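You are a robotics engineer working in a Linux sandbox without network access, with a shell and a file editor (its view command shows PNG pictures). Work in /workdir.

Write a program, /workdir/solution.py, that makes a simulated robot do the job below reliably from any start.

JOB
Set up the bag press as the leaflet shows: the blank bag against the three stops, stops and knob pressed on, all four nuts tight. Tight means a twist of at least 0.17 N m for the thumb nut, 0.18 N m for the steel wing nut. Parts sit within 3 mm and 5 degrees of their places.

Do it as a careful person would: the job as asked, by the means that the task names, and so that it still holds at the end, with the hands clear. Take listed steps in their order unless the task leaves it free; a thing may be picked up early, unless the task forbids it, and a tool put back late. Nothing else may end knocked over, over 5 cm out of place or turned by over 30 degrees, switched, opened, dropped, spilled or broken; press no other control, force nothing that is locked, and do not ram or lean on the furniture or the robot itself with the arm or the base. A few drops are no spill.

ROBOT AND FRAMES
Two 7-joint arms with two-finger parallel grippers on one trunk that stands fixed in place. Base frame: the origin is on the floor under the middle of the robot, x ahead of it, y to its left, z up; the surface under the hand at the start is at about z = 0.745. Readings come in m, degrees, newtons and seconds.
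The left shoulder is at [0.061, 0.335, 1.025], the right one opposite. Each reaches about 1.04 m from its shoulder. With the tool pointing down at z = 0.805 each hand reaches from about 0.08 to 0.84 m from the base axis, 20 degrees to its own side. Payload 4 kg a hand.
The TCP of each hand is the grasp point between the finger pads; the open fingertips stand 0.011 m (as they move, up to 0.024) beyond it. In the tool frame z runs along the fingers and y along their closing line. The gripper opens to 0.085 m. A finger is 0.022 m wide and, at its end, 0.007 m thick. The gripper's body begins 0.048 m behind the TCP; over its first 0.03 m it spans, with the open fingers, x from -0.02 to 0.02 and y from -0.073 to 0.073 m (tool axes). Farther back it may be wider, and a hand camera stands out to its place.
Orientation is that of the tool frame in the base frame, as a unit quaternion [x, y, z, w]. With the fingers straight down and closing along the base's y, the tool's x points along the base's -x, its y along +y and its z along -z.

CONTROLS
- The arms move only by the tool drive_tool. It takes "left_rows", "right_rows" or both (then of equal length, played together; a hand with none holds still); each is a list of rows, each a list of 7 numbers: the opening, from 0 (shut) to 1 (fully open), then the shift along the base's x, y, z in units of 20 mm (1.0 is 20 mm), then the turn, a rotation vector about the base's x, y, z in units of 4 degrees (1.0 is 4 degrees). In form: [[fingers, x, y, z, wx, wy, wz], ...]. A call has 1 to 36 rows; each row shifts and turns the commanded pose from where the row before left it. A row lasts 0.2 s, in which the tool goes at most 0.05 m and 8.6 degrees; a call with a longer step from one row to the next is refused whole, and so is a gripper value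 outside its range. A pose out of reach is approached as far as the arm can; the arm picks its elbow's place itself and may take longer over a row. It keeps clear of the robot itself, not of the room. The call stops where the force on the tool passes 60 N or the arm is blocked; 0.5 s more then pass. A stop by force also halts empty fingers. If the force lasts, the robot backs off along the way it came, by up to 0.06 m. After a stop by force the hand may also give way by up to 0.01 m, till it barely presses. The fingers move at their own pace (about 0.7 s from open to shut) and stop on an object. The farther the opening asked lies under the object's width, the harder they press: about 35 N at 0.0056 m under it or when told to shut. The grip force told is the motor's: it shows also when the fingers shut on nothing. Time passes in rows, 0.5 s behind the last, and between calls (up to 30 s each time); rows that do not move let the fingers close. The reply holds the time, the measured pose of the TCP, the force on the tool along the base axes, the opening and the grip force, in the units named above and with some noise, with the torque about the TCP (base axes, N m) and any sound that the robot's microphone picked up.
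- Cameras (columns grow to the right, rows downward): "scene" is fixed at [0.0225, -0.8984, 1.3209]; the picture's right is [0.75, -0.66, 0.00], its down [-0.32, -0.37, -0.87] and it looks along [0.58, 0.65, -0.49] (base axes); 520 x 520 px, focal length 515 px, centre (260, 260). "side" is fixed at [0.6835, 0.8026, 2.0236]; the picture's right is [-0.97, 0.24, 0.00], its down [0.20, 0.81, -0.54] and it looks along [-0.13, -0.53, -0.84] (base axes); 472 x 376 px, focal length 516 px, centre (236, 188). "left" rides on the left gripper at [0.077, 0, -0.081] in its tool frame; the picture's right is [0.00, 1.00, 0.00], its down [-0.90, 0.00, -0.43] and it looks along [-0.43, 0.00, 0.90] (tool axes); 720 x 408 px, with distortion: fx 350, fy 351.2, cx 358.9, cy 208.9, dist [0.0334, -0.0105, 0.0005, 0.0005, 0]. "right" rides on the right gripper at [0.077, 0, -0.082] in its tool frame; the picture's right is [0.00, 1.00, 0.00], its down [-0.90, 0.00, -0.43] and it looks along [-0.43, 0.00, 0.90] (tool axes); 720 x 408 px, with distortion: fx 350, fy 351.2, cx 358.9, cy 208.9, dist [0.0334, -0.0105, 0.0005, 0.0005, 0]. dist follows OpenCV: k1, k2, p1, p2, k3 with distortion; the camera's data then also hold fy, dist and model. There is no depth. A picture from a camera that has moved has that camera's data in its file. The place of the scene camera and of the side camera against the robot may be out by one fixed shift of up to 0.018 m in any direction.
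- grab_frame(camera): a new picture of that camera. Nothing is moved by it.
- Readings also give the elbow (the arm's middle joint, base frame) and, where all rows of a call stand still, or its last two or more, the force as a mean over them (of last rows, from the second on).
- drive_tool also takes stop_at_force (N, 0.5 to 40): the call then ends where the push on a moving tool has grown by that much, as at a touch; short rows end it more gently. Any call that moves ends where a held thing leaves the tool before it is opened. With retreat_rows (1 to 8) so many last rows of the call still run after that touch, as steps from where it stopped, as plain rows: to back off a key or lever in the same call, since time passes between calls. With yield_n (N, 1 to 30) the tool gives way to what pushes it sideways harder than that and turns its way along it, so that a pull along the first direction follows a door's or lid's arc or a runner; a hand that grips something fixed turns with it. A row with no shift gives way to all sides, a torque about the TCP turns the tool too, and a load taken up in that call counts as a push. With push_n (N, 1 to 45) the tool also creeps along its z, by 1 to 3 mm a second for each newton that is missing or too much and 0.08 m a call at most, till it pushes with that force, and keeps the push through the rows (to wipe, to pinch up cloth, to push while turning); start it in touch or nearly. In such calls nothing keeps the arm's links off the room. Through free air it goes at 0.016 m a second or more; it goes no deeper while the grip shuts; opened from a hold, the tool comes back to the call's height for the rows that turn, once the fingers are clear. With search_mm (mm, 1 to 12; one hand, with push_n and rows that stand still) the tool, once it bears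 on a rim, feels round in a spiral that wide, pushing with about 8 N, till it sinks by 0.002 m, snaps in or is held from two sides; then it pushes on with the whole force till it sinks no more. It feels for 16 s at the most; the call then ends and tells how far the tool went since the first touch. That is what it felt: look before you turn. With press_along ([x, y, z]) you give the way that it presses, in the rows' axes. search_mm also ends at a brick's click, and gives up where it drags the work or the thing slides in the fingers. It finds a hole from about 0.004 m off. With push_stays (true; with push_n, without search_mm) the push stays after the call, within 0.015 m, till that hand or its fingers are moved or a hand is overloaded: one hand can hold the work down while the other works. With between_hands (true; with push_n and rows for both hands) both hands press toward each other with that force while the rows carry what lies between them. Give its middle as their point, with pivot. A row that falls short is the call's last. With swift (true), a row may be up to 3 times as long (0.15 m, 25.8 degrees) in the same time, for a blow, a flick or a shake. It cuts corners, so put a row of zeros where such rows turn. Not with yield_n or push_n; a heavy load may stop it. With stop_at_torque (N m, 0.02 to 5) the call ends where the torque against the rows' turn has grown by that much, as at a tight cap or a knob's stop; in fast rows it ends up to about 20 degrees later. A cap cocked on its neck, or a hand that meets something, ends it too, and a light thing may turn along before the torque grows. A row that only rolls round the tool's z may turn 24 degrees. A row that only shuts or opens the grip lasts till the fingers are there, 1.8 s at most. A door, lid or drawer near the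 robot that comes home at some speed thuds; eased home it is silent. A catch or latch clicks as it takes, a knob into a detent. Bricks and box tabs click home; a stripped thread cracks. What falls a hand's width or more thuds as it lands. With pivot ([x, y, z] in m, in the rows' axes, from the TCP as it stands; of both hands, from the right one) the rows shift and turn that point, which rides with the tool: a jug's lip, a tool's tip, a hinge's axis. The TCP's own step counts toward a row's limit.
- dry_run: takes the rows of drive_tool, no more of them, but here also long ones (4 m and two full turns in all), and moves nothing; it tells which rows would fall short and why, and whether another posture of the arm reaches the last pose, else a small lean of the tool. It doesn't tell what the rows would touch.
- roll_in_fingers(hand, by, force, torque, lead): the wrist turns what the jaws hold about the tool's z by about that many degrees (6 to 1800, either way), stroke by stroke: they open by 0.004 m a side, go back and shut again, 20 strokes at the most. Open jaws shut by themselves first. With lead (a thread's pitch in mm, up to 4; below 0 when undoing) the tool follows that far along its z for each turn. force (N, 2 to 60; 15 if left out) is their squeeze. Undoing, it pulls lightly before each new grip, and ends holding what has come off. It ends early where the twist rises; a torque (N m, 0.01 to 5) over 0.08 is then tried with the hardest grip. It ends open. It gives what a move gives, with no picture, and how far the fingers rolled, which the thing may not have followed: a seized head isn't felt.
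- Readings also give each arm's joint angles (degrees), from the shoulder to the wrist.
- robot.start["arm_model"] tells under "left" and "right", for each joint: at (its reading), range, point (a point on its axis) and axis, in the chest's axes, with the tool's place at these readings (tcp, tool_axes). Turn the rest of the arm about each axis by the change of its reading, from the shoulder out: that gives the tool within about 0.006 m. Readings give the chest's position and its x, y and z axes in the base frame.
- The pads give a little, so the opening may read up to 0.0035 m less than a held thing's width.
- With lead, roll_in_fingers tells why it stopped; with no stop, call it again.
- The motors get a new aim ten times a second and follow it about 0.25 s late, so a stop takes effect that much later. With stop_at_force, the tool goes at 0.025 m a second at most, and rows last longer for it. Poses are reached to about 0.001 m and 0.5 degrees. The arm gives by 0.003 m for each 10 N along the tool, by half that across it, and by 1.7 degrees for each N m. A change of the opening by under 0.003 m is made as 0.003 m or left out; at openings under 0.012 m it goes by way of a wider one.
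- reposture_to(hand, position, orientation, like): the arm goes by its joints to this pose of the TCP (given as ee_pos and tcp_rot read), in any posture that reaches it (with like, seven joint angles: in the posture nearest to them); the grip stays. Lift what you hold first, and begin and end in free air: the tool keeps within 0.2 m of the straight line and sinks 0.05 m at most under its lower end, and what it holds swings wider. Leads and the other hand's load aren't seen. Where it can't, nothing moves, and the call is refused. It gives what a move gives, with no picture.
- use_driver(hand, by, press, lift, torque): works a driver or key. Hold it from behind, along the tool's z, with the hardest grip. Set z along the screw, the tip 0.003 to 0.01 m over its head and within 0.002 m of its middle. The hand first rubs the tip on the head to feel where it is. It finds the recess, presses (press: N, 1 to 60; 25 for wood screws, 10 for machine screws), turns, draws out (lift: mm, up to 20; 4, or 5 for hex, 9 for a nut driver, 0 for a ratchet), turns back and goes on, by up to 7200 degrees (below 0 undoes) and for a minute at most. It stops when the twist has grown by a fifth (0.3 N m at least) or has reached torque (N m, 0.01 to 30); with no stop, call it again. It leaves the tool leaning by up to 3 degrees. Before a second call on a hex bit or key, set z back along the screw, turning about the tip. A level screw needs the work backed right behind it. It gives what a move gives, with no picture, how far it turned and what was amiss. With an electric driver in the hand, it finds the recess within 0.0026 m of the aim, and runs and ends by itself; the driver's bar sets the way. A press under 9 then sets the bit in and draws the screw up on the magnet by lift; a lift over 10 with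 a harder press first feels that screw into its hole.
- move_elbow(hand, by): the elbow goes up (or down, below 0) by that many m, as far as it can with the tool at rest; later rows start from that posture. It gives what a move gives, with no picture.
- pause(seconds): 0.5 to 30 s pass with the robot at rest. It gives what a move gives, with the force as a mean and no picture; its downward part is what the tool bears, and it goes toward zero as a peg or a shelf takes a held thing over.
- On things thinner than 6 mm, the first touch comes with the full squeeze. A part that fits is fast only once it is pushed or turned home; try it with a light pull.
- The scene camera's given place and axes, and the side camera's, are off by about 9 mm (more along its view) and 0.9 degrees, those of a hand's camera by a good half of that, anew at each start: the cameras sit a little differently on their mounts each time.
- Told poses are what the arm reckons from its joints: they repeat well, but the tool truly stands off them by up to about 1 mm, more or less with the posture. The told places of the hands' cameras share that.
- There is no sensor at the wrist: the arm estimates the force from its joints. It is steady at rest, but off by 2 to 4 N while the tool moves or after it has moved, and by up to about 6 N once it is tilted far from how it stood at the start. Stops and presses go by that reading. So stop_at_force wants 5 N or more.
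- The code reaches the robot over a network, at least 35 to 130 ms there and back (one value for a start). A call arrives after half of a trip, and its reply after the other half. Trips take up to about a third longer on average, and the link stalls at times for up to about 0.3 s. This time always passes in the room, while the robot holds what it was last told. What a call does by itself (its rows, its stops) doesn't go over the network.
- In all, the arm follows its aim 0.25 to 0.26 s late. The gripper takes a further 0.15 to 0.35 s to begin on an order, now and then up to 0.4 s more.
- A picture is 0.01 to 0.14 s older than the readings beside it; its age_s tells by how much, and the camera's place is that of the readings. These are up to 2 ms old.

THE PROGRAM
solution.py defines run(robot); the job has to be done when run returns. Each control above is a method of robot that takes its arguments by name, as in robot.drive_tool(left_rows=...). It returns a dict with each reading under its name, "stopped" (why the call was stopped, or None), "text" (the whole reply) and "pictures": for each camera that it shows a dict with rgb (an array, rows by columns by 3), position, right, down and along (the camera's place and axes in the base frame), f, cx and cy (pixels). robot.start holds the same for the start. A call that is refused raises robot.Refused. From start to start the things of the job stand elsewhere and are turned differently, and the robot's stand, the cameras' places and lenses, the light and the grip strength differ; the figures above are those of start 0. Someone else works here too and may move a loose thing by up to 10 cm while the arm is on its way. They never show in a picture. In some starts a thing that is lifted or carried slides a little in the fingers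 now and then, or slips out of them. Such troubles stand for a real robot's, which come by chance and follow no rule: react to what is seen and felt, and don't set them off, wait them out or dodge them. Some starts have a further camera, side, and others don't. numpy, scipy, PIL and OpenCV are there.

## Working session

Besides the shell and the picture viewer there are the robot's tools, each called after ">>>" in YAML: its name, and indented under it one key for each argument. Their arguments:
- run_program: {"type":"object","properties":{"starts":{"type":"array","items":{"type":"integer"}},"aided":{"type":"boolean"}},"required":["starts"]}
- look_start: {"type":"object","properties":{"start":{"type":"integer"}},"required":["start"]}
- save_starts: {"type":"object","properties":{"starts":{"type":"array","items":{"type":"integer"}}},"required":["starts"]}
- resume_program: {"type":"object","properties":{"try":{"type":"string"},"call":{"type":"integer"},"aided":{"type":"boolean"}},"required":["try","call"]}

Start 0 reads:
t: 0.0
left_ee_pos: [0.4448, 0.1183, 1.0585]
left_tcp_rot: [-0.001, 1.0, 0.001, 0.0]
left_contact_force: [0.0, 0.0, 0.0]
left_ft_torque: [0.0, 0.0, 0.0]
left_opening: 0.0852
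left_gripper_force: 0.1
left_joint angles: [7.2, 21.0, -31.7, 81.6, 11.1, 80.5, 141.0]
left_elbow: [0.2069, 0.3177, 1.419]
right_ee_pos: [0.466, -0.2797, 1.0488]
right_tcp_rot: [0.0, 1.0, 0.0, 0.0]
right_contact_force: [0.0, 0.0, 0.0]
right_ft_torque: [0.0, 0.0, 0.0]
right_opening: 0.0852
right_gripper_force: 0.0
right_joint angles: [-40.4, 35.6, -82.1, 87.9, 35.3, 87.1, 138.1]
right_elbow: [0.236, -0.494, 1.3701]
chest position: [-0.0001, -0.0001, 1.0249]
chest axes: [[1.0, 0.0004, 0.0], [-0.0004, 1.0, 0.0], [0.0, 0.0, 1.0]]
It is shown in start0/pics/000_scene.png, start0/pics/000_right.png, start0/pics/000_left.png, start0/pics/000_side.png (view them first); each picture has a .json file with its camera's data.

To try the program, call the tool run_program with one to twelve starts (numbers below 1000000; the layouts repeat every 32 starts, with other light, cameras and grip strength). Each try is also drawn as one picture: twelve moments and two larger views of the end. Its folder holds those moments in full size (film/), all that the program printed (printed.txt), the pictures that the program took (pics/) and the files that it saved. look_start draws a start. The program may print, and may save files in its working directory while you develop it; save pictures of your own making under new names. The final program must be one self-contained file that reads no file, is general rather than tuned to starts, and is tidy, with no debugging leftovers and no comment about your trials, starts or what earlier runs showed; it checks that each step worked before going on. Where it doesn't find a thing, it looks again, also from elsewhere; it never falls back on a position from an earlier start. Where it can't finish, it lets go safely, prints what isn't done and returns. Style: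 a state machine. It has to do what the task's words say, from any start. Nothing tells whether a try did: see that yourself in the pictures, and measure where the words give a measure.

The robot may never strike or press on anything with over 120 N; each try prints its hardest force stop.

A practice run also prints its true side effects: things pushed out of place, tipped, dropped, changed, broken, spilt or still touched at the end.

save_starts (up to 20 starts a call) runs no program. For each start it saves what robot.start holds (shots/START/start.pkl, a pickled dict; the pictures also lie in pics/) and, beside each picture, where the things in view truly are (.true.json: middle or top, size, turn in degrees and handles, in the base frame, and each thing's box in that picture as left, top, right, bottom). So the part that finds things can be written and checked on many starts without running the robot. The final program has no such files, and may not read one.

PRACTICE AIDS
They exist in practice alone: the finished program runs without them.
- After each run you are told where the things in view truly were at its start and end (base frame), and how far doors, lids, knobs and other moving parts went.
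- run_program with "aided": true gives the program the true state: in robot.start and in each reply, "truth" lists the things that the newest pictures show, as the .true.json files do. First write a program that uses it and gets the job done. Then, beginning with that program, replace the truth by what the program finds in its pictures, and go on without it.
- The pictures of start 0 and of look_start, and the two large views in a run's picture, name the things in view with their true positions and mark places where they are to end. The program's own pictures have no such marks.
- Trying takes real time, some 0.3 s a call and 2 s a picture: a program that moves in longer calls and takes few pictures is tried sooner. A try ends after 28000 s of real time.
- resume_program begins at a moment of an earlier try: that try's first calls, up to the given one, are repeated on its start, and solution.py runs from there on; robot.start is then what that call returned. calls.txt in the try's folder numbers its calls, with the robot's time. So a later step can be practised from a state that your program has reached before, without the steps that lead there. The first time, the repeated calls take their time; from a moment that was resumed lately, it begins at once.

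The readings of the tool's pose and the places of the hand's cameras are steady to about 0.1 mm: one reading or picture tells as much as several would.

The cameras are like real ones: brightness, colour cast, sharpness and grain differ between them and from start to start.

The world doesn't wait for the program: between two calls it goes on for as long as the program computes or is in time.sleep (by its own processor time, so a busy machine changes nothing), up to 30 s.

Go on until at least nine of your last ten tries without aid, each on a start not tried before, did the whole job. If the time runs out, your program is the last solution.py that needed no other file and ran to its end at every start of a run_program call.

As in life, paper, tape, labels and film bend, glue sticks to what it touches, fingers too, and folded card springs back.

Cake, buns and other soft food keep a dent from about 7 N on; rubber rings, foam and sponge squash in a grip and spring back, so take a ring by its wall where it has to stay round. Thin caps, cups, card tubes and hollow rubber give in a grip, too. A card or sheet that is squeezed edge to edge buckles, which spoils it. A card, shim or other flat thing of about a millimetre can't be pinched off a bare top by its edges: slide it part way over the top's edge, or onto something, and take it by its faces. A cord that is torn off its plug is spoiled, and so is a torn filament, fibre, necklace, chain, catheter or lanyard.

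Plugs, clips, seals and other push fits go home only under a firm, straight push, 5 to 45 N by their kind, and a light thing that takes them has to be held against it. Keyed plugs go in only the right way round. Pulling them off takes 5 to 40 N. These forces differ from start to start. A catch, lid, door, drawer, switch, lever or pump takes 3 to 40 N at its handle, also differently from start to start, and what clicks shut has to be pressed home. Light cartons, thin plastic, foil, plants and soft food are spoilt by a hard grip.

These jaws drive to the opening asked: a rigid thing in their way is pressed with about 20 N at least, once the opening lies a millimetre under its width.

```bash
cd /workdir; ls -laR . | head -50; cat start0/pics/*.json; nproc; free -g; python3 -c "import cv2, scipy, numpy, sys; print(cv2.__version__, scipy.__version__, numpy.__version__, sys.version)"; pip list 2>/dev/null
```

```text
.:
total 16
drwxr-xr-x  4 agent agent 4096 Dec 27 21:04 .
drwxr-xr-x 22 root  root  4096 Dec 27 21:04 ..
drwxr-xr-x  2 agent agent 4096 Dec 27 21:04 pics
drwxr-xr-x  3 agent agent 4096 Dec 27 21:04 start0

./pics:
total 8
drwxr-xr-x 2 agent agent 4096 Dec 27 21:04 .
drwxr-xr-x 4 agent agent 4096 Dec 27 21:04 ..

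./start0:
total 12
drwxr-xr-x 3 agent agent 4096 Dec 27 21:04 .
drwxr-xr-x 4 agent agent 4096 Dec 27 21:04 ..
drwxr-xr-x 2 agent agent 4096 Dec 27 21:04 pics

./start0/pics:
total 1488
drwxr-xr-x 2 agent agent   4096 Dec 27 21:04 .
drwxr-xr-x 3 agent agent   4096 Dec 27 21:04 ..
-rw-r--r-- 1 agent agent    272 Jan  1  1970 000_left.json
-rw-r--r-- 1 agent agent 329833 Jan  1  1970 000_left.png
-rw-r--r-- 1 agent agent    274 Jan  1  1970 000_right.json
-rw-r--r-- 1 agent agent 413035 Jan  1  1970 000_right.png
-rw-r--r-- 1 agent agent    198 Jan  1  1970 000_scene.json
-rw-r--r-- 1 agent agent 439183 Jan  1  1970 000_scene.png
-rw-r--r-- 1 agent agent    197 Jan  1  1970 000_side.json
-rw-r--r-- 1 agent agent 309852 Jan  1  1970 000_side.png
{"position": [0.3671, 0.1184, 1.1403], "right": [-0.002, 1.0, 0.0009], "down": [0.9025, 0.0015, 0.4307], "along": [0.4307, 0.0016, -0.9025], "f": 350.0, "cx": 358.9, "cy": 208.9, "fy": 351.2, "dist": [0.0334, -0.0105, 0.0005, 0.0005, 0], "model": "radial", "age_s": 0.036}{"position": [0.3887, -0.28, 1.1296], "right": [-0.0013, 1.0, -0.0008], "down": [0.9027, 0.0015, 0.4304], "along": [0.4304, -0.0001, -0.9027], "f": 350.0, "cx": 358.9, "cy": 208.9, "fy": 351.2, "dist": [0.0334, -0.0105, 0.0005, 0.0005, 0], "model": "radial", "age_s": 0.055}{"position": [0.0225, -0.8984, 1.3209], "right": [0.751, -0.6603, 0.0], "down": [-0.3243, -0.3689, -0.8711], "along": [0.5752, 0.6542, -0.4912], "f": 515.3, "cx": 260.0, "cy": 260.0, "age_s": 0.072}{"position": [0.6835, 0.8026, 2.0236], "right": [-0.9709, 0.2394, 0.0], "down": [0.2009, 0.815, -0.5436], "along": [-0.1301, -0.5278, -0.8394], "f": 516.5, "cx": 236.0, "cy": 188.0, "age_s": 0.063}2
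               total        used        free      shared  buff/cache   available
Mem:               3           0           3           0           0           3
Swap:              0           0           0
4.12.0 1.16.1 2.3.5 3.13.15 (main, Aug  5 2026, 12:25:43) [GCC 15.3.0]
```

View /workdir/start0/pics/000_scene.png

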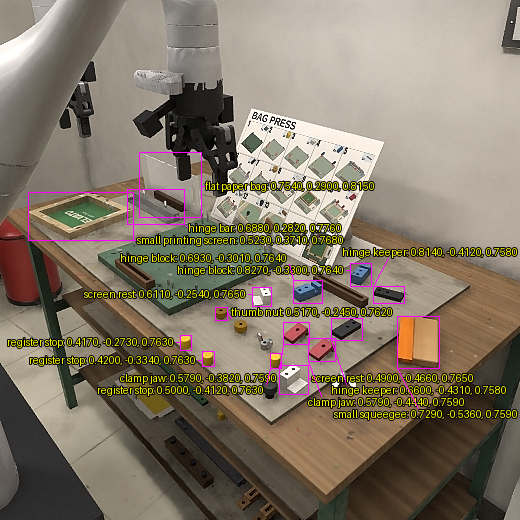

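View /workdir/start0/pics/000_right.png

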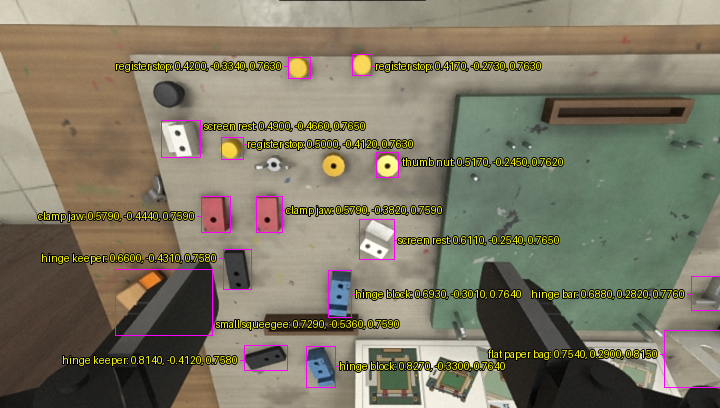

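View /workdir/start0/pics/000_left.png

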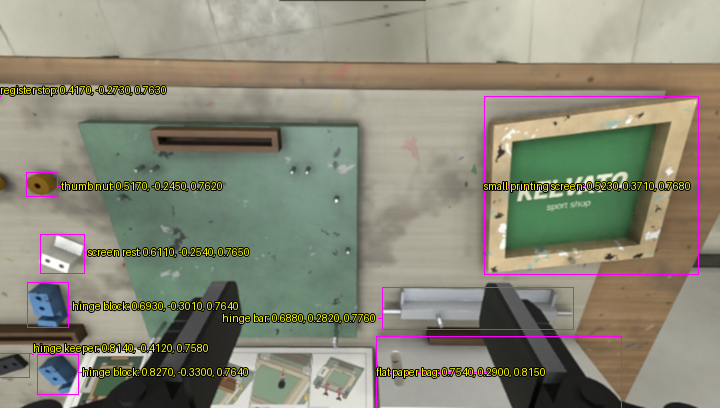

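View /workdir/start0/pics/000_side.png

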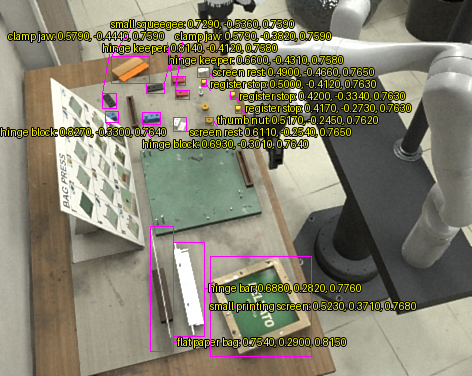

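>>> save_starts:
  starts: [0,1,2,3,4,5,6,7,8,9,10,11,12,13,14,15]

```text
shots/0: start.pkl, pics/000_scene.true.json, pics/000_right.true.json, pics/000_left.true.json, pics/000_side.true.json
shots/1: start.pkl, pics/000_scene.true.json, pics/000_right.true.json, pics/000_left.true.json, pics/000_side.true.json
shots/2: start.pkl, pics/000_scene.true.json, pics/000_right.true.json, pics/000_left.true.json, pics/000_side.true.json
shots/3: start.pkl, pics/000_scene.true.json, pics/000_right.true.json, pics/000_left.true.json, pics/000_side.true.json
shots/4: start.pkl, pics/000_scene.true.json, pics/000_right.true.json, pics/000_left.true.json, pics/000_side.true.json
shots/5: start.pkl, pics/000_scene.true.json, pics/000_right.true.json, pics/000_left.true.json, pics/000_side.true.json
shots/6: start.pkl, pics/000_scene.true.json, pics/000_right.true.json, pics/000_left.true.json, pics/000_side.true.json
shots/7: start.pkl, pics/000_scene.true.json, pics/000_right.true.json, pics/000_left.true.json, pics/000_side.true.json
shots/8: start.pkl, pics/000_scene.true.json, pics/000_right.true.json, pics/000_left.true.json, pics/000_side.true.json
shots/9: start.pkl, pics/000_scene.true.json, pics/000_right.true.json, pics/000_left.true.json, pics/000_side.true.json
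shots/10: start.pkl, pics/000_scene.true.json, pics/000_right.true.json, pics/000_left.true.json, pics/000_side.true.json
shots/11: start.pkl, pics/000_scene.true.json, pics/000_right.true.json, pics/000_left.true.json, pics/000_side.true.json
shots/12: start.pkl, pics/000_scene.true.json, pics/000_right.true.json, pics/000_left.true.json, pics/000_side.true.json
shots/13: start.pkl, pics/000_scene.true.json, pics/000_right.true.json, pics/000_left.true.json, pics/000_side.true.json
shots/14: start.pkl, pics/000_scene.true.json, pics/000_right.true.json, pics/000_left.true.json, pics/000_side.true.json
shots/15: start.pkl, pics/000_scene.true.json, pics/000_right.true.json, pics/000_left.true.json, pics/000_side.true.json
```

>>> save_starts:
  starts: [16,17,18,19,20,21,22,23,24,25,26,27,28,29,30,31]

```text
shots/16: start.pkl, pics/000_scene.true.json, pics/000_right.true.json, pics/000_left.true.json, pics/000_side.true.json
shots/17: start.pkl, pics/000_scene.true.json, pics/000_right.true.json, pics/000_left.true.json, pics/000_side.true.json
shots/18: start.pkl, pics/000_scene.true.json, pics/000_right.true.json, pics/000_left.true.json, pics/000_side.true.json
shots/19: start.pkl, pics/000_scene.true.json, pics/000_right.true.json, pics/000_left.true.json, pics/000_side.true.json
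shots/20: start.pkl, pics/000_scene.true.json, pics/000_right.true.json, pics/000_left.true.json, pics/000_side.true.json
shots/21: start.pkl, pics/000_scene.true.json, pics/000_right.true.json, pics/000_left.true.json, pics/000_side.true.json
shots/22: start.pkl, pics/000_scene.true.json, pics/000_right.true.json, pics/000_left.true.json, pics/000_side.true.json
shots/23: start.pkl, pics/000_scene.true.json, pics/000_right.true.json, pics/000_left.true.json, pics/000_side.true.json
shots/24: start.pkl, pics/000_scene.true.json, pics/000_right.true.json, pics/000_left.true.json, pics/000_side.true.json
shots/25: start.pkl, pics/000_scene.true.json, pics/000_right.true.json, pics/000_left.true.json, pics/000_side.true.json
shots/26: start.pkl, pics/000_scene.true.json, pics/000_right.true.json, pics/000_left.true.json, pics/000_side.true.json
shots/27: start.pkl, pics/000_scene.true.json, pics/000_right.true.json, pics/000_left.true.json, pics/000_side.true.json
shots/28: start.pkl, pics/000_scene.true.json, pics/000_right.true.json, pics/000_left.true.json, pics/000_side.true.json
shots/29: start.pkl, pics/000_scene.true.json, pics/000_right.true.json, pics/000_left.true.json, pics/000_side.true.json
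shots/30: start.pkl, pics/000_scene.true.json, pics/000_right.true.json, pics/000_left.true.json, pics/000_side.true.json
shots/31: start.pkl, pics/000_scene.true.json, pics/000_right.true.json, pics/000_left.true.json, pics/000_side.true.json
```

```bash
cd /workdir; ls shots/0 shots/0/pics; cat shots/0/pics/000_scene.true.json; echo; python3 -c "
import pickle
d=pickle.load(open('shots/0/start.pkl','rb'))
for k,v in d.items():
    if k=='pictures':
        for c,p in v.items(): print(c,{a:(b if a!='rgb' else b.shape) for a,b in p.items()})
    else: print(k,':',v)
"
```

```text
shots/0:
pics
start.pkl

shots/0/pics:
000_left.json
000_left.png
000_left.true.json
000_right.json
000_right.png
000_right.true.json
000_scene.json
000_scene.png
000_scene.true.json
000_side.json
000_side.png
000_side.true.json
{"time_s": 0.0, "things": [{"name": "screen rest", "centre": [0.611, -0.254, 0.765], "size": [0.032, 0.033, 0.022], "yaw": 60.0, "tilt": 0, "foot_top_z": [0.754, 0.776], "box": [252, 287, 271, 306]}, {"name": "screen rest", "centre": [0.49, -0.466, 0.765], "size": [0.032, 0.033, 0.022], "yaw": -176.0, "tilt": 0, "foot_top_z": [0.754, 0.776], "box": [279, 365, 308, 394]}, {"name": "hinge block", "centre": [0.827, -0.33, 0.764], "size": [0.024, 0.056, 0.021], "yaw": 106.0, "tilt": 0, "foot_top_z": [0.754, 0.775], "box": [350, 263, 371, 286]}, {"name": "hinge block", "centre": [0.693, -0.301, 0.764], "size": [0.024, 0.056, 0.021], "yaw": 83.0, "tilt": 0, "foot_top_z": [0.754, 0.775], "box": [293, 280, 322, 303]}, {"name": "hinge bar", "centre": [0.688, 0.282, 0.776], "size": [0.258, 0.036, 0.044], "yaw": -90.0, "tilt": 0, "foot_top_z": [0.754, 0.798], "box": [127, 189, 184, 224]}, {"name": "hinge keeper", "centre": [0.814, -0.412, 0.758], "size": [0.024, 0.056, 0.009], "yaw":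 20.0, "tilt": 0, "foot_top_z": [0.754, 0.763], "box": [373, 286, 404, 303]}, {"name": "hinge keeper", "centre": [0.66, -0.431, 0.758], "size": [0.024, 0.056, 0.009], "yaw": -90.0, "tilt": 0, "foot_top_z": [0.754, 0.763], "box": [331, 318, 362, 340]}, {"name": "flat paper bag", "centre": [0.754, 0.29, 0.815], "size": [0.29, 0.115, 0.001], "yaw": -90.0, "tilt": 93, "foot_top_z": [0.758, 0.873], "box": [139, 152, 201, 217]}, {"name": "small printing screen", "centre": [0.523, 0.371, 0.768], "size": [0.2, 0.19, 0.029], "yaw": 98.0, "tilt": 0, "foot_top_z": [0.754, 0.783], "box": [28, 192, 133, 240]}, {"name": "clamp jaw", "centre": [0.579, -0.382, 0.759], "size": [0.024, 0.04, 0.017], "yaw": -90.0, "tilt": 13, "foot_top_z": [0.746, 0.772], "box": [283, 322, 309, 344]}, {"name": "clamp jaw", "centre": [0.579, -0.444, 0.759], "size": [0.024, 0.04, 0.017], "yaw": -90.0, "tilt": 13, "foot_top_z": [0.746, 0.772], "box": [308, 338, 335, 361]}, {"name": "small squeegee", "centre": [0.729, -0.536, 0.759], "size": [0.112, 0.018, 0.066], "yaw": -147.0, "tilt": 90, "foot_top_z": [0.745, 0.772], "box": [397, 316, 439, 368]}, {"name": "register stop", "centre": [0.417, -0.273, 0.763], "size": [0.018, 0.018, 0.018], "yaw": -64.0, "tilt": 0, "foot_top_z": [0.754, 0.772], "box": [180, 335, 191, 350]}, {"name": "register stop", "centre": [0.42, -0.334, 0.763], "size": [0.018, 0.018, 0.018], "yaw": 60.0, "tilt": 0, "foot_top_z": [0.754, 0.772], "box": [202, 351, 214, 366]}, {"name": "register stop", "centre": [0.5, -0.412, 0.763], "size": [0.018, 0.018, 0.018], "yaw": -141.0, "tilt": 0, "foot_top_z": [0.754, 0.772], "box": [270, 353, 281, 368]}, {"name": "thumb nut", "centre": [0.517, -0.245, 0.762], "size": [0.024, 0.024, 0.016], "yaw": -90.0, "tilt": 0, "foot_top_z": [0.754, 0.77], "box":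 [215, 307, 227, 320]}]}
stopped : None
text : t: 0.0
left_ee_pos: [0.4448, 0.1183, 1.0585]
left_tcp_rot: [-0.001, 1.0, 0.001, 0.0]
left_contact_force: [0.0, 0.0, 0.0]
left_ft_torque: [0.0, 0.0, 0.0]
left_opening: 0.0852
left_gripper_force: 0.1
left_joint angles: [7.2, 21.0, -31.7, 81.6, 11.1, 80.5, 141.0]
left_elbow: [0.2069, 0.3177, 1.419]
right_ee_pos: [0.466, -0.2797, 1.0488]
right_tcp_rot: [0.0, 1.0, 0.0, 0.0]
right_contact_force: [0.0, 0.0, 0.0]
right_ft_torque: [0.0, 0.0, 0.0]
right_opening: 0.0852
right_gripper_force: 0.0
right_joint angles: [-40.4, 35.6, -82.1, 87.9, 35.3, 87.1, 138.1]
right_elbow: [0.236, -0.494, 1.3701]
chest position: [-0.0001, -0.0001, 1.0249]
chest axes: [[1.0, 0.0004, 0.0], [-0.0004, 1.0, 0.0], [0.0, 0.0, 1.0]]
t : 0.0
left_ee_pos : [0.4448, 0.1183, 1.0585]
left_tcp_rot : [-0.001, 1.0, 0.001, 0.0]
left_contact_force : [0.0, 0.0, 0.0]
left_ft_torque : [0.0, 0.0, 0.0]
left_opening : 0.0852
left_gripper_force : 0.1
left_joint angles : [7.2, 21.0, -31.7, 81.6, 11.1, 80.5, 141.0]
left_elbow : [0.2069, 0.3177, 1.419]
right_ee_pos : [0.466, -0.2797, 1.0488]
right_tcp_rot : [0.0, 1.0, 0.0, 0.0]
right_contact_force : [0.0, 0.0, 0.0]
right_ft_torque : [0.0, 0.0, 0.0]
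right_opening : 0.0852
right_gripper_force : 0.0
right_joint angles : [-40.4, 35.6, -82.1, 87.9, 35.3, 87.1, 138.1]
right_elbow : [0.236, -0.494, 1.3701]
chest position : [-0.0001, -0.0001, 1.0249]
chest axes : [[1.0, 0.0004, 0.0], [-0.0004, 1.0, 0.0], [0.0, 0.0, 1.0]]
scene {'position': array([ 0.0225, -0.8984,  1.3209]), 'right': array([ 0.751 , -0.6603,  0.    ]), 'down': array([-0.3243, -0.3689, -0.8711]), 'along': array([ 0.5752,  0.6542, -0.4912]), 'f': 515.3, 'cx': 260.0, 'cy': 260.0, 'age_s': 0.072, 'rgb': (520, 520, 3)}
right {'position': array([ 0.3887, -0.28  ,  1.1296]), 'right': array([-1.3e-03,  1.0e+00, -8.0e-04]), 'down': array([0.9027, 0.0015, 0.4304]), 'along': array([ 4.304e-01, -1.000e-04, -9.027e-01]), 'f': 350.0, 'cx': 358.9, 'cy': 208.9, 'fy': 351.2, 'dist': array([ 0.0334, -0.0105,  0.0005,  0.0005,  0.    ]), 'model': 'radial', 'age_s': 0.055, 'rgb': (408, 720, 3)}
left {'position': array([0.3671, 0.1184, 1.1403]), 'right': array([-2.e-03,  1.e+00,  9.e-04]), 'down': array([0.9025, 0.0015, 0.4307]), 'along': array([ 0.4307,  0.0016, -0.9025]), 'f': 350.0, 'cx': 358.9, 'cy': 208.9, 'fy': 351.2, 'dist': array([ 0.0334, -0.0105,  0.0005,  0.0005,  0.    ]), 'model': 'radial', 'age_s': 0.036, 'rgb': (408, 720, 3)}
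side {'position': array([0.6835, 0.8026, 2.0236]), 'right': array([-0.9709,  0.2394,  0.    ]), 'down': array([ 0.2009,  0.815 , -0.5436]), 'along': array([-0.1301, -0.5278, -0.8394]), 'f': 516.5, 'cx': 236.0, 'cy': 188.0, 'age_s': 0.063, 'rgb': (376, 472, 3)}
arm_model : {'left': {'at': [7.15, 21.04, -31.72, 81.56, 11.13, 80.52, 140.96], 'range': [[-175.0, 175.0], [-126.0, 126.0], [-175.0, 175.0], [2.0, 145.0], [-175.0, 175.0], [-117.0, 117.0], [-175.0, 175.0]], 'point': [[0.06, 0.33, -0.1284], [0.0607, 0.3353, 0.0], [0.1364, 0.3322, 0.1964], [0.2076, 0.3178, 0.3939], [0.3636, 0.1836, 0.3607], [0.4447, 0.1177, 0.3432], [0.4447, 0.1178, 0.1757]], 'axis': [[0.0, 0.0, -1.0], [0.1245, 0.9922, 0.0], [0.3563, -0.0447, 0.9333], [0.5928, 0.7829, -0.1888], [0.7667, -0.6204, -0.1652], [0.6292, 0.7772, 0.0017], [0.0006, 0.0017, -1.0]], 'slides': [False, False, False, False, False, False, False], 'tcp': [0.4448, 0.1181, 0.0337], 'tool_axes': [[-1.0, -0.0008, -0.0006], [-0.0008, 1.0, 0.0017], [0.0006, 0.0017, -1.0]]}, 'right': {'at': [-40.38, 35.65, -82.07, 87.86, 35.32, 87.09, 138.08], 'range': [[-175.0, 175.0], [-126.0, 126.0], [-175.0, 175.0], [2.0, 145.0], [-175.0, 175.0], [-117.0, 117.0], [-175.0, 175.0]], 'point': [[0.06, -0.33, -0.1284], [0.0565, -0.3341, 0.0], [0.1458, -0.4184, 0.171], [0.2359, -0.4938, 0.3456], [0.3874, -0.3507, 0.3388], [0.466, -0.2799, 0.3335], [0.466, -0.2797, 0.1661]], 'axis': [[0.0, 0.0, 1.0], [0.6478, 0.7618, 0.0], [-0.444, 0.3776, -0.8126], [-0.5237, 0.6265, 0.5773], [-0.7431, -0.6673, 0.05], [-0.6682, 0.744, -0.0002], [-0.0006, -0.0003, 1.0]], 'slides': [False, False, False, False, False, False, False], 'tcp': [0.4661, -0.2797, 0.024], 'tool_axes': [[-1.0, -0.0001, -0.0006], [-0.0001, 1.0, 0.0003], [0.0006, 0.0003, -1.0]]}}
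```

```bash
cd /workdir; mkdir -p tmp; cat > tmp/m.py <<'E'
import cv2, numpy as np, pickle, json
for cam,n,name in (('scene',8,'a'),):
    ims=[cv2.imread(f'shots/{s}/pics/000_{cam}.png') for s in range(0,12)]
    ims=[cv2.resize(i,(520,520)) for i in ims]
    cv2.imwrite('tmp/a.png',np.vstack([np.hstack(ims[i*4:i*4+4]) for i in range(3)]))
ims=[]
for s in range(0,6):
    ims.append(np.hstack([cv2.imread(f'shots/{s}/pics/000_{c}.png') for c in ('right','left')]))
cv2.imwrite('tmp/b.png',np.vstack(ims[:4]))
E
python3 tmp/m.py
```

```text
(no output)
```

View /workdir/tmp/a.png

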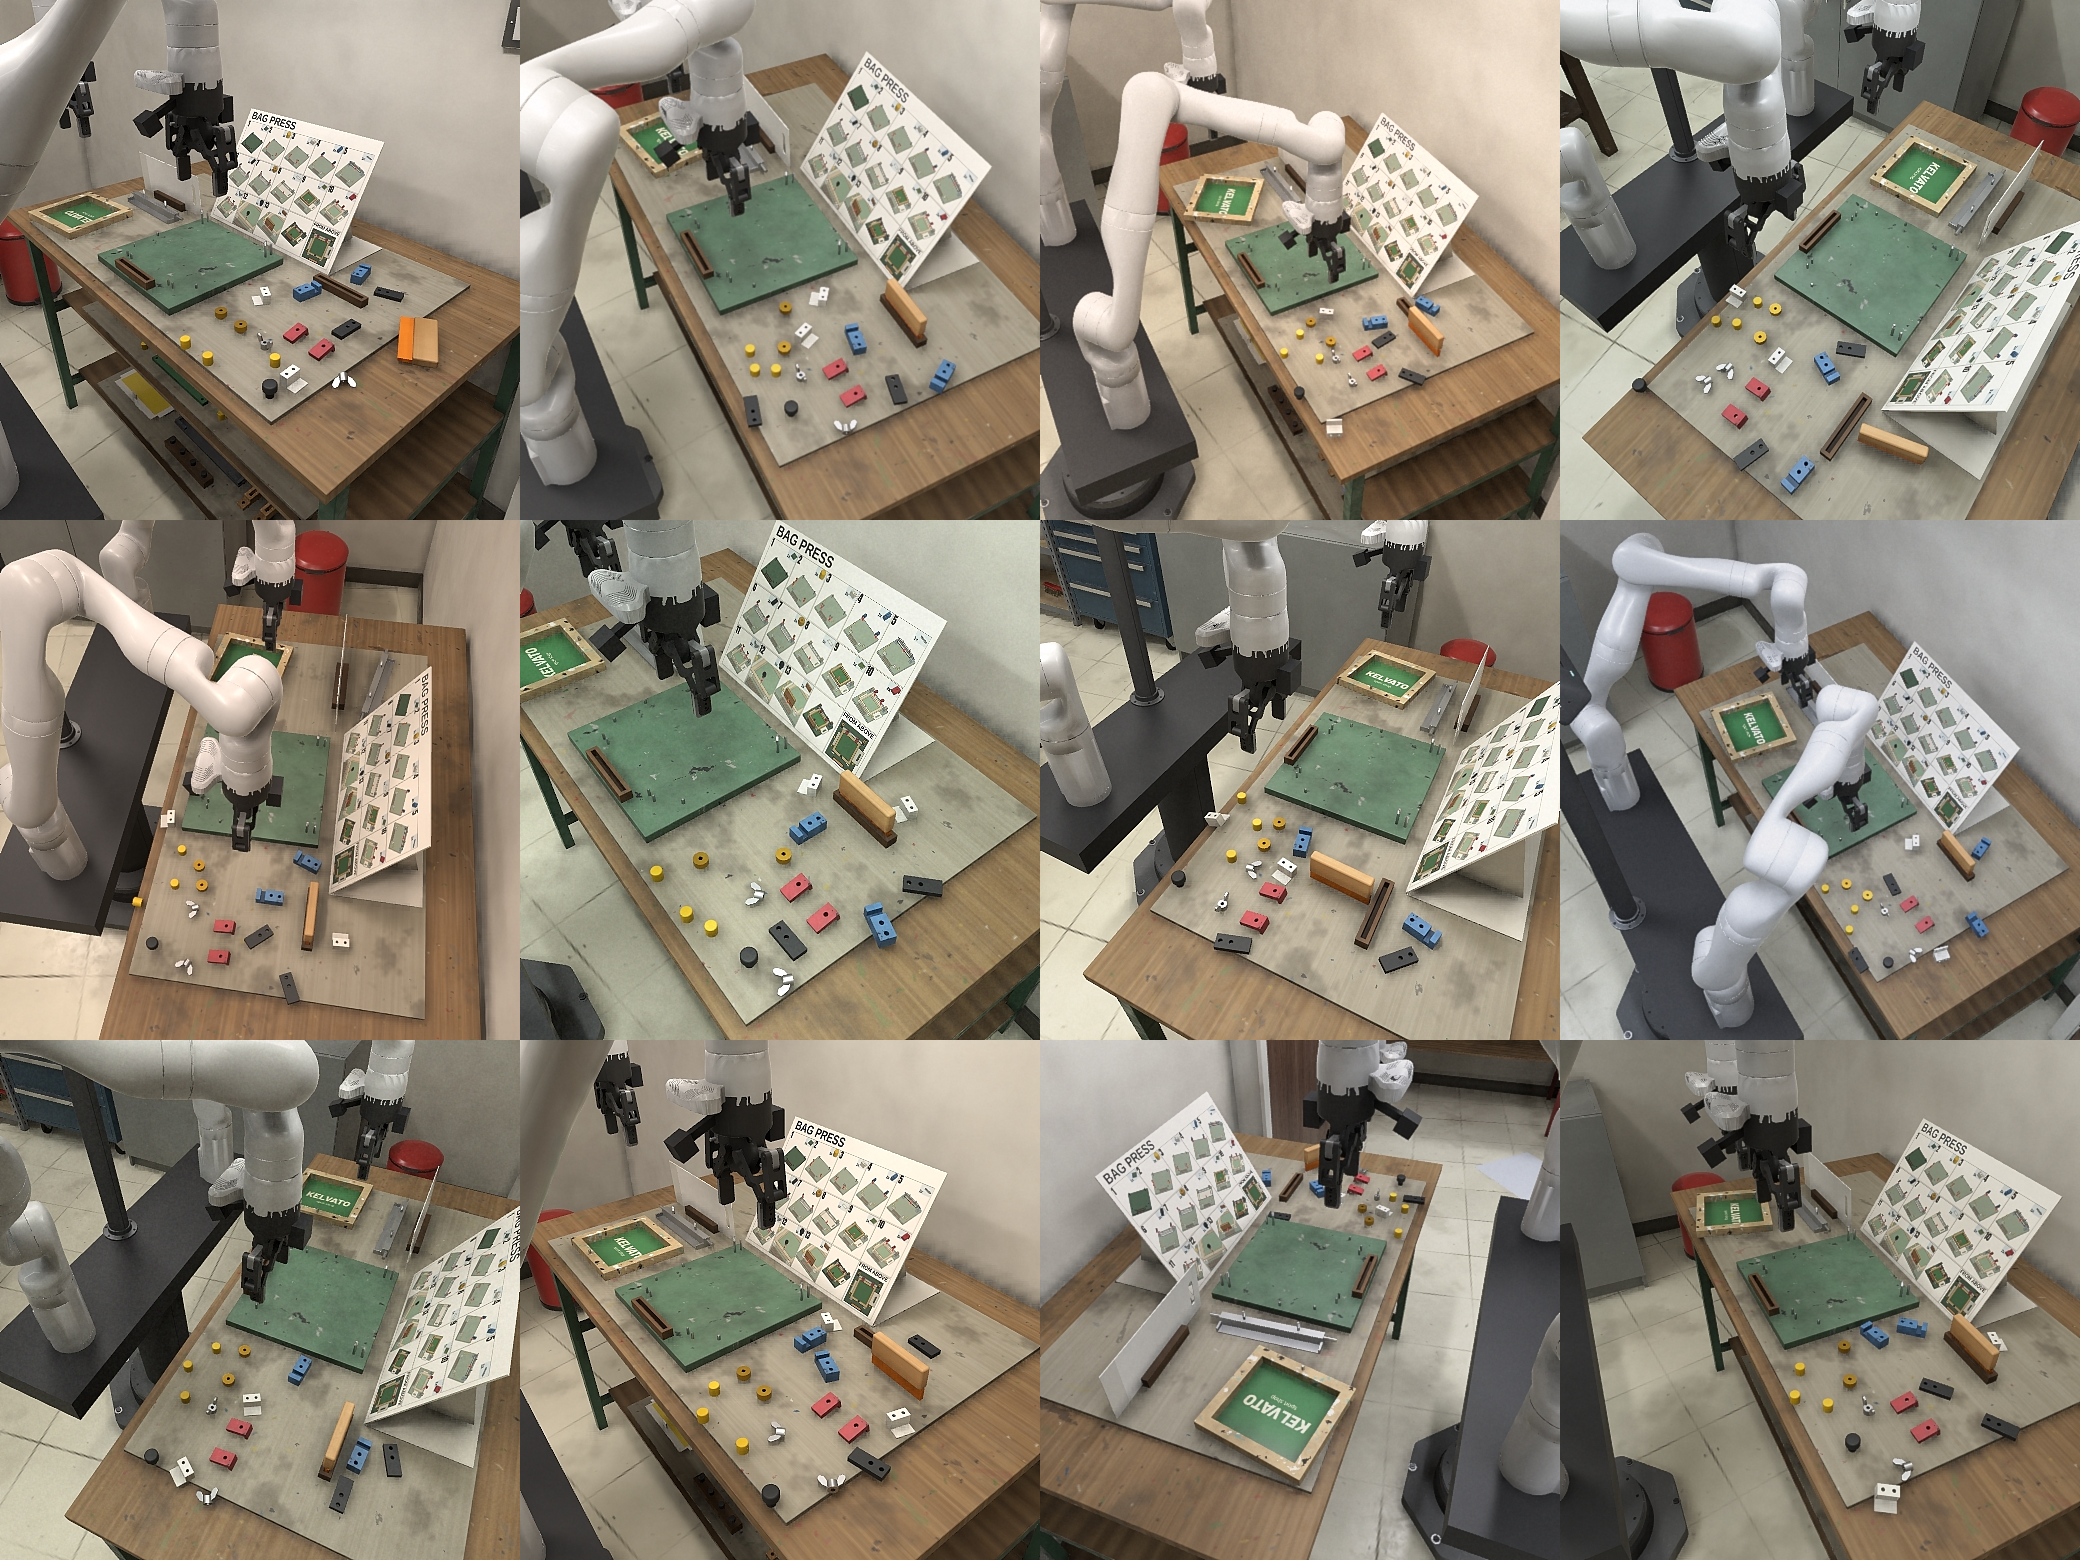

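View /workdir/tmp/b.png

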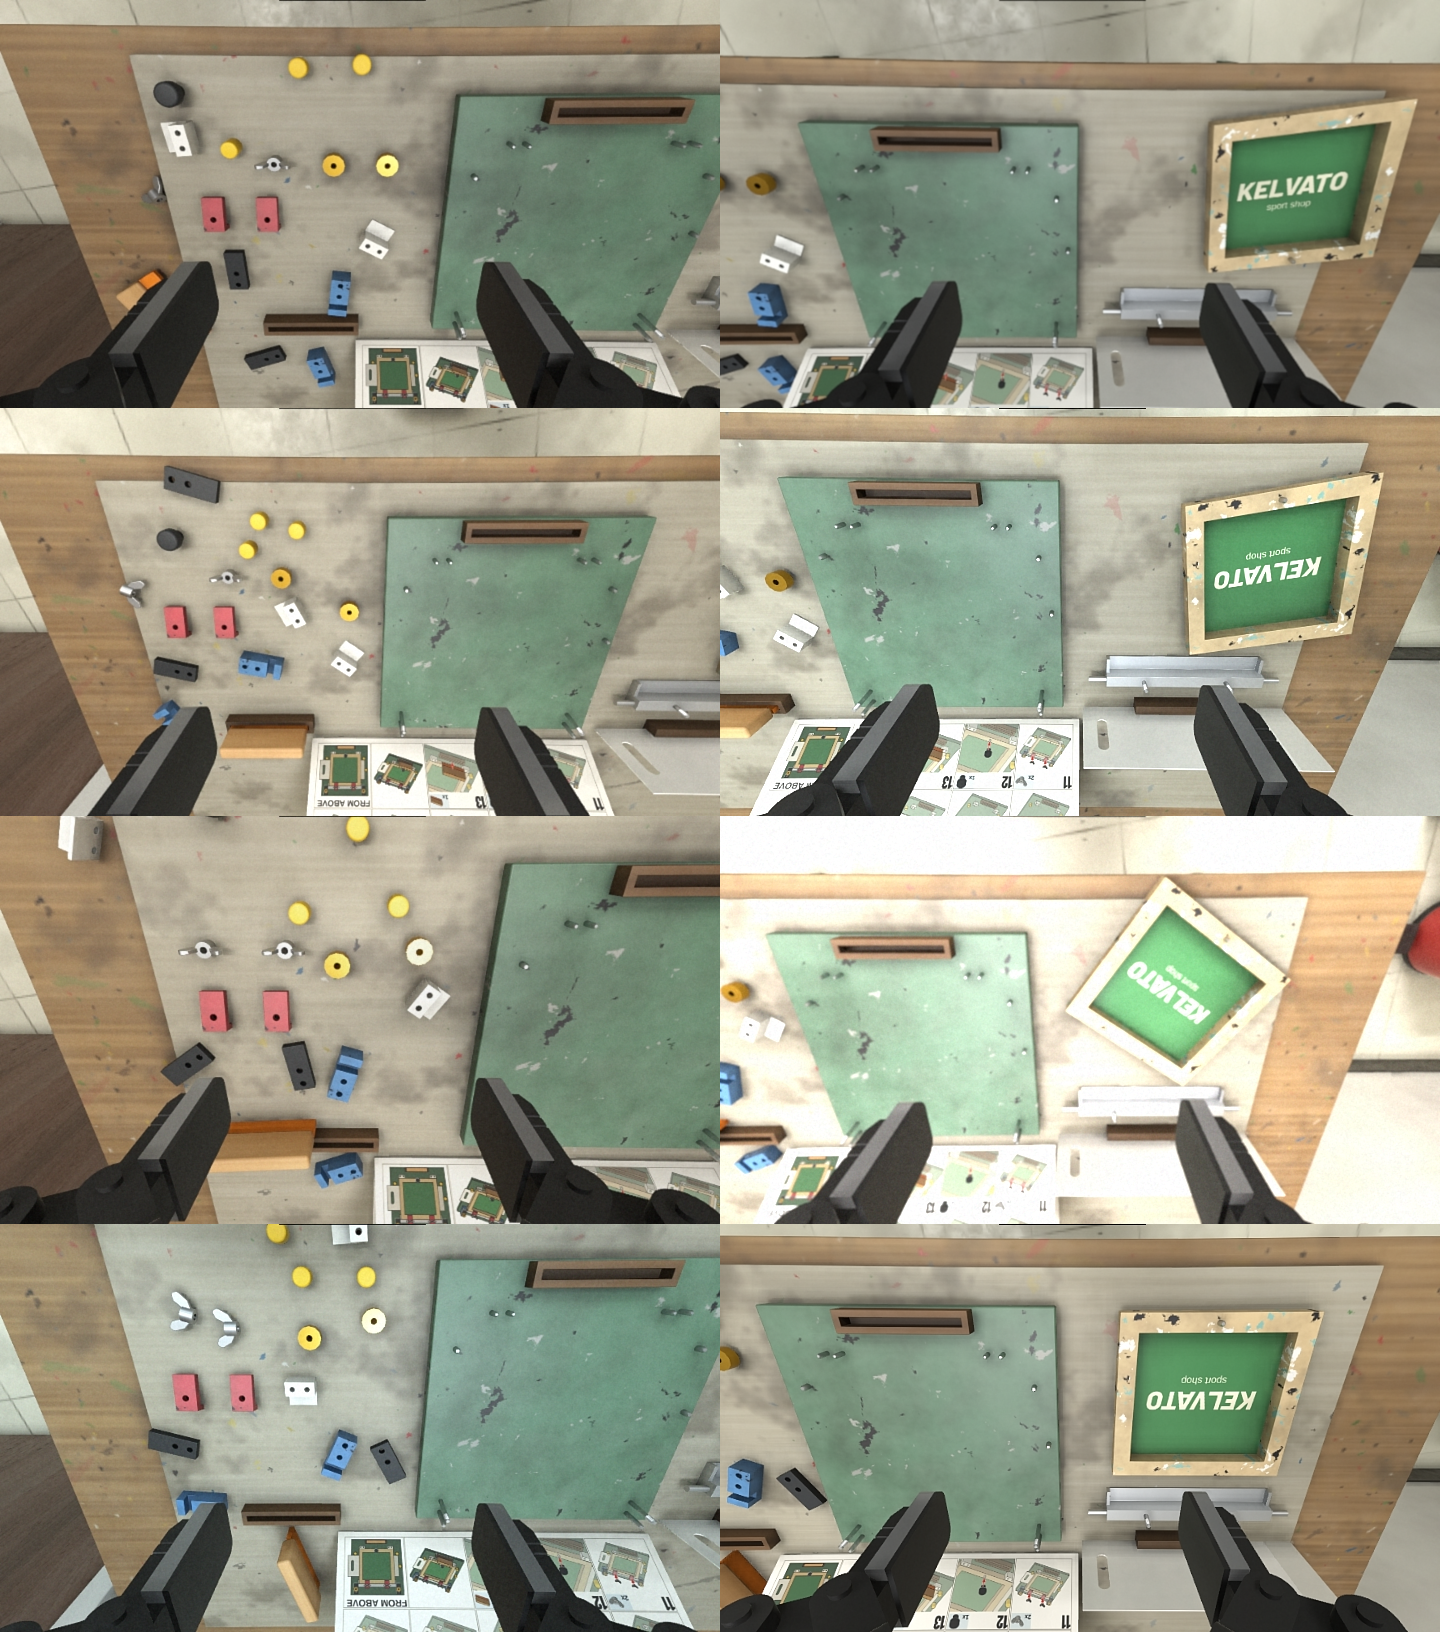

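```bash
cd /workdir; cat > tmp/t.py <<'E'
import json,glob,collections,pickle
import numpy as np
D=collections.defaultdict(list)
for s in range(32):
    seen={}
    for f in glob.glob(f'shots/{s}/pics/*.true.json'):
        for t in json.load(open(f))['things']:
            seen[(t['name'],tuple(t['centre']))]=t
    for (n,c),t in seen.items(): D[n].append((s,t))
    d=pickle.load(open(f'shots/{s}/start.pkl','rb'))
    print(s,len(seen),list(d['pictures']),d['chest position'],d['chest axes'][0],d['left_ee_pos'],d['right_ee_pos'], d['pictures']['right']['f'])
for n,l in D.items():
    c=np.array([t['centre'] for s,t in l])
    print(n,len(l),c.min(0),c.max(0),set(tuple(t['size']) for s,t in l),sorted(set(t['tilt'] for s,t in l)), set(k for s,t in l for k in t))
E
python3 tmp/t.py
```

```text
0 16 ['scene', 'right', 'left', 'side'] [-0.0001, -0.0001, 1.0249] [1.0, 0.0004, 0.0] [0.4448, 0.1183, 1.0585] [0.466, -0.2797, 1.0488] 350.0
1 16 ['scene', 'right', 'left', 'side'] [-0.0, 0.0002, 1.0248] [1.0, 0.0004, 0.0] [0.4396, 0.134, 1.0881] [0.4076, -0.2129, 1.0936] 350.0
2 16 ['scene', 'right', 'left', 'side'] [-0.0, 0.0002, 1.0247] [1.0, 0.0004, 0.0] [0.4446, 0.1176, 1.0963] [0.5143, -0.3515, 0.9971] 350.0
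3 16 ['scene', 'right', 'left', 'side'] [0.0, -0.0001, 1.0247] [1.0, 0.0004, 0.0] [0.4394, 0.1358, 1.0472] [0.4802, -0.2543, 1.0516] 350.0
4 16 ['scene', 'right', 'left', 'side'] [0.0001, 0.0, 1.0249] [1.0, 0.0, 0.0] [0.4515, 0.0887, 1.0763] [0.4728, -0.3629, 1.0825] 350.0
5 16 ['scene', 'right', 'left', 'side'] [-0.0002, 0.0, 1.025] [1.0, 0.0004, 0.0] [0.5325, 0.109, 1.0024] [0.4802, -0.2546, 1.0379] 350.0
6 16 ['scene', 'right', 'left', 'side'] [-0.0001, 0.0001, 1.0249] [1.0, 0.0004, 0.0] [0.5164, 0.1697, 1.0237] [0.4655, -0.2799, 1.0191] 350.0
7 16 ['scene', 'right', 'left', 'side'] [0.0, -0.0001, 1.0249] [1.0, 0.0004, 0.0] [0.5123, 0.1812, 1.0356] [0.4108, -0.2063, 1.09] 350.0
8 16 ['scene', 'right', 'left', 'side'] [0.0001, -0.0001, 1.0249] [1.0, 0.0004, 0.0] [0.5241, 0.1422, 1.0133] [0.4786, -0.2576, 1.0353] 350.0
9 16 ['scene', 'right', 'left', 'side'] [-0.0001, -0.0001, 1.0247] [1.0, 0.0004, 0.0] [0.5022, 0.2071, 1.0422] [0.4684, -0.2758, 1.0763] 350.0
10 16 ['scene', 'right', 'left', 'side'] [-0.0, 0.0001, 1.0248] [1.0, 0.0004, 0.0] [0.4154, 0.1974, 1.0965] [0.4975, -0.2191, 0.9951] 350.0
11 16 ['scene', 'right', 'left', 'side'] [-0.0001, 0.0, 1.0248] [1.0, 0.0004, 0.0] [0.5336, 0.1043, 1.0013] [0.4874, -0.2409, 1.0646] 350.0
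12 16 ['scene', 'right', 'left', 'side'] [0.0001, 0.0, 1.0246] [1.0, 0.0004, 0.0] [0.4304, 0.162, 1.0883] [0.4876, -0.2402, 1.0189] 350.0
13 16 ['scene', 'right', 'left', 'side'] [-0.0001, -0.0002, 1.0248] [1.0, 0.0004, 0.0] [0.5377, 0.0776, 1.0529] [0.4581, -0.293, 1.0458] 350.0
14 16 ['scene', 'right', 'left', 'side'] [0.0001, 0.0001, 1.0248] [1.0, 0.0004, 0.0] [0.4972, 0.2181, 1.0526] [0.4335, -0.1536, 1.0519] 350.0
15 16 ['scene', 'right', 'left', 'side'] [-0.0, -0.0001, 1.0248] [1.0, 0.0004, 0.0] [0.4336, 0.1529, 1.0655] [0.4725, -0.2681, 1.0113] 350.0
16 16 ['scene', 'right', 'left', 'side'] [-0.0, 0.0, 1.0249] [1.0, 0.0004, 0.0] [0.41, 0.2083, 1.0984] [0.4966, -0.2208, 1.0478] 350.0
17 16 ['scene', 'right', 'left', 'side'] [-0.0001, 0.0, 1.0248] [1.0, 0.0004, 0.0] [0.5041, 0.2023, 1.0239] [0.491, -0.2326, 1.0318] 350.0
18 16 ['scene', 'right', 'left', 'side'] [0.0001, 0.0001, 1.0248] [1.0, 0.0004, 0.0] [0.5305, 0.117, 1.0054] [0.4599, -0.2887, 1.0926] 350.0
19 16 ['scene', 'right', 'left', 'side'] [0.0, -0.0002, 1.025] [1.0, 0.0, 0.0] [0.4304, 0.1628, 1.0946] [0.4337, -0.1538, 1.0533] 350.0
20 16 ['scene', 'right', 'left', 'side'] [0.0001, -0.0, 1.0248] [1.0, 0.0, 0.0] [0.5372, 0.3235, 1.0019] [0.4321, -0.1567, 1.0946] 350.0
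21 16 ['scene', 'right', 'left', 'side'] [-0.0001, -0.0, 1.0249] [1.0, 0.0004, 0.0] [0.5417, 0.0441, 1.066] [0.5136, -0.5498, 1.0179] 350.0
22 16 ['scene', 'right', 'left', 'side'] [-0.0001, 0.0001, 1.0249] [1.0, 0.0004, 0.0] [0.3764, 0.0044, 1.0336] [0.4627, -0.4463, 1.0551] 350.0
23 16 ['scene', 'right', 'left', 'side'] [0.0, 0.0001, 1.0247] [1.0, 0.0004, 0.0] [0.4533, 0.0779, 1.0833] [0.526, -0.3413, 0.9993] 350.0
24 16 ['scene', 'right', 'left', 'side'] [0.0001, 0.0, 1.0248] [1.0, 0.0004, 0.0] [0.3734, 0.0437, 1.0201] [0.4473, -0.3086, 1.0821] 350.0
25 16 ['scene', 'right', 'left', 'side'] [0.0001, -0.0, 1.0247] [1.0, 0.0004, 0.0] [0.4977, 0.2187, 1.0393] [0.4748, -0.2642, 1.0255] 350.0
26 16 ['scene', 'right', 'left', 'side'] [-0.0, -0.0001, 1.025] [1.0, 0.0, 0.0] [0.4279, 0.168, 1.1016] [0.5059, -0.1986, 1.0205] 350.0
27 16 ['scene', 'right', 'left', 'side'] [0.0, 0.0002, 1.0249] [1.0, 0.0004, 0.0] [0.4508, 0.0899, 1.0477] [0.5115, -0.3656, 1.0357] 350.0
28 16 ['scene', 'right', 'left', 'side'] [0.0, 0.0001, 1.0247] [1.0, 0.0, 0.0] [0.5069, 0.1972, 1.0211] [0.4198, -0.189, 1.0856] 350.0
29 16 ['scene', 'right', 'left', 'side'] [0.0002, 0.0001, 1.0248] [1.0, 0.0004, 0.0] [0.4345, 0.1512, 1.0956] [0.4578, -0.2941, 1.0775] 350.0
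30 16 ['scene', 'right', 'left', 'side'] [0.0, 0.0001, 1.0249] [1.0, 0.0, 0.0] [0.3759, 0.013, 0.9936] [0.4656, -0.4216, 1.0361] 350.0
31 16 ['scene', 'right', 'left', 'side'] [-0.0, -0.0, 1.0249] [1.0, 0.0004, 0.0] [0.4351, 0.1479, 1.0538] [0.4743, -0.2648, 1.0142] 350.0
screen rest 64 [ 0.26  -0.61   0.761] [ 0.867 -0.062  0.765] {(0.032, 0.033, 0.022)} [0, 15, 18, 23, 24, 25, 90] {'foot_top_z', 'yaw', 'size', 'tilt', 'box', 'centre', 'name'}
hinge block 64 [ 0.299 -0.549  0.76 ] [ 0.899 -0.074  0.764] {(0.024, 0.056, 0.021)} [0, 17, 32] {'foot_top_z', 'yaw', 'size', 'tilt', 'box', 'centre', 'name'}
hinge bar 32 [0.538 0.182 0.776] [0.88  0.385 0.776] {(0.258, 0.036, 0.044)} [0] {'foot_top_z', 'yaw', 'size', 'tilt', 'box', 'centre', 'name'}
hinge keeper 64 [ 0.351 -0.588  0.755] [ 0.897 -0.135  0.758] {(0.024, 0.056, 0.009)} [0, 20, 25] {'foot_top_z', 'yaw', 'size', 'tilt', 'box', 'centre', 'name'}
flat paper bag 32 [0.604 0.19  0.815] [0.804 0.39  0.815] {(0.29, 0.115, 0.001)} [93] {'foot_top_z', 'yaw', 'size', 'tilt', 'box', 'centre', 'name'}
small printing screen 32 [0.363 0.165 0.768] [0.595 0.448 0.768] {(0.2, 0.19, 0.029)} [0] {'foot_top_z', 'yaw', 'size', 'tilt', 'box', 'centre', 'name'}
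clamp jaw 64 [ 0.429 -0.544  0.759] [ 0.629 -0.282  0.759] {(0.024, 0.04, 0.017)} [13] {'foot_top_z', 'yaw', 'size', 'tilt', 'centre', 'name'}
small squeegee 32 [ 0.405 -0.545  0.754] [ 0.881 -0.218  0.789] {(0.112, 0.018, 0.066)} [0, 90] {'foot_top_z', 'yaw', 'size', 'tilt', 'box', 'centre', 'name'}
register stop 96 [ 0.241 -0.565  0.754] [ 0.536 -0.119  0.763] {(0.018, 0.018, 0.018)} [0, 88] {'foot_top_z', 'yaw', 'size', 'tilt', 'box', 'centre', 'name'}
thumb nut 32 [ 0.352 -0.362  0.762] [ 0.599 -0.12   0.762] {(0.024, 0.024, 0.016)} [0] {'foot_top_z', 'yaw', 'size', 'tilt', 'box', 'centre', 'name'}
```

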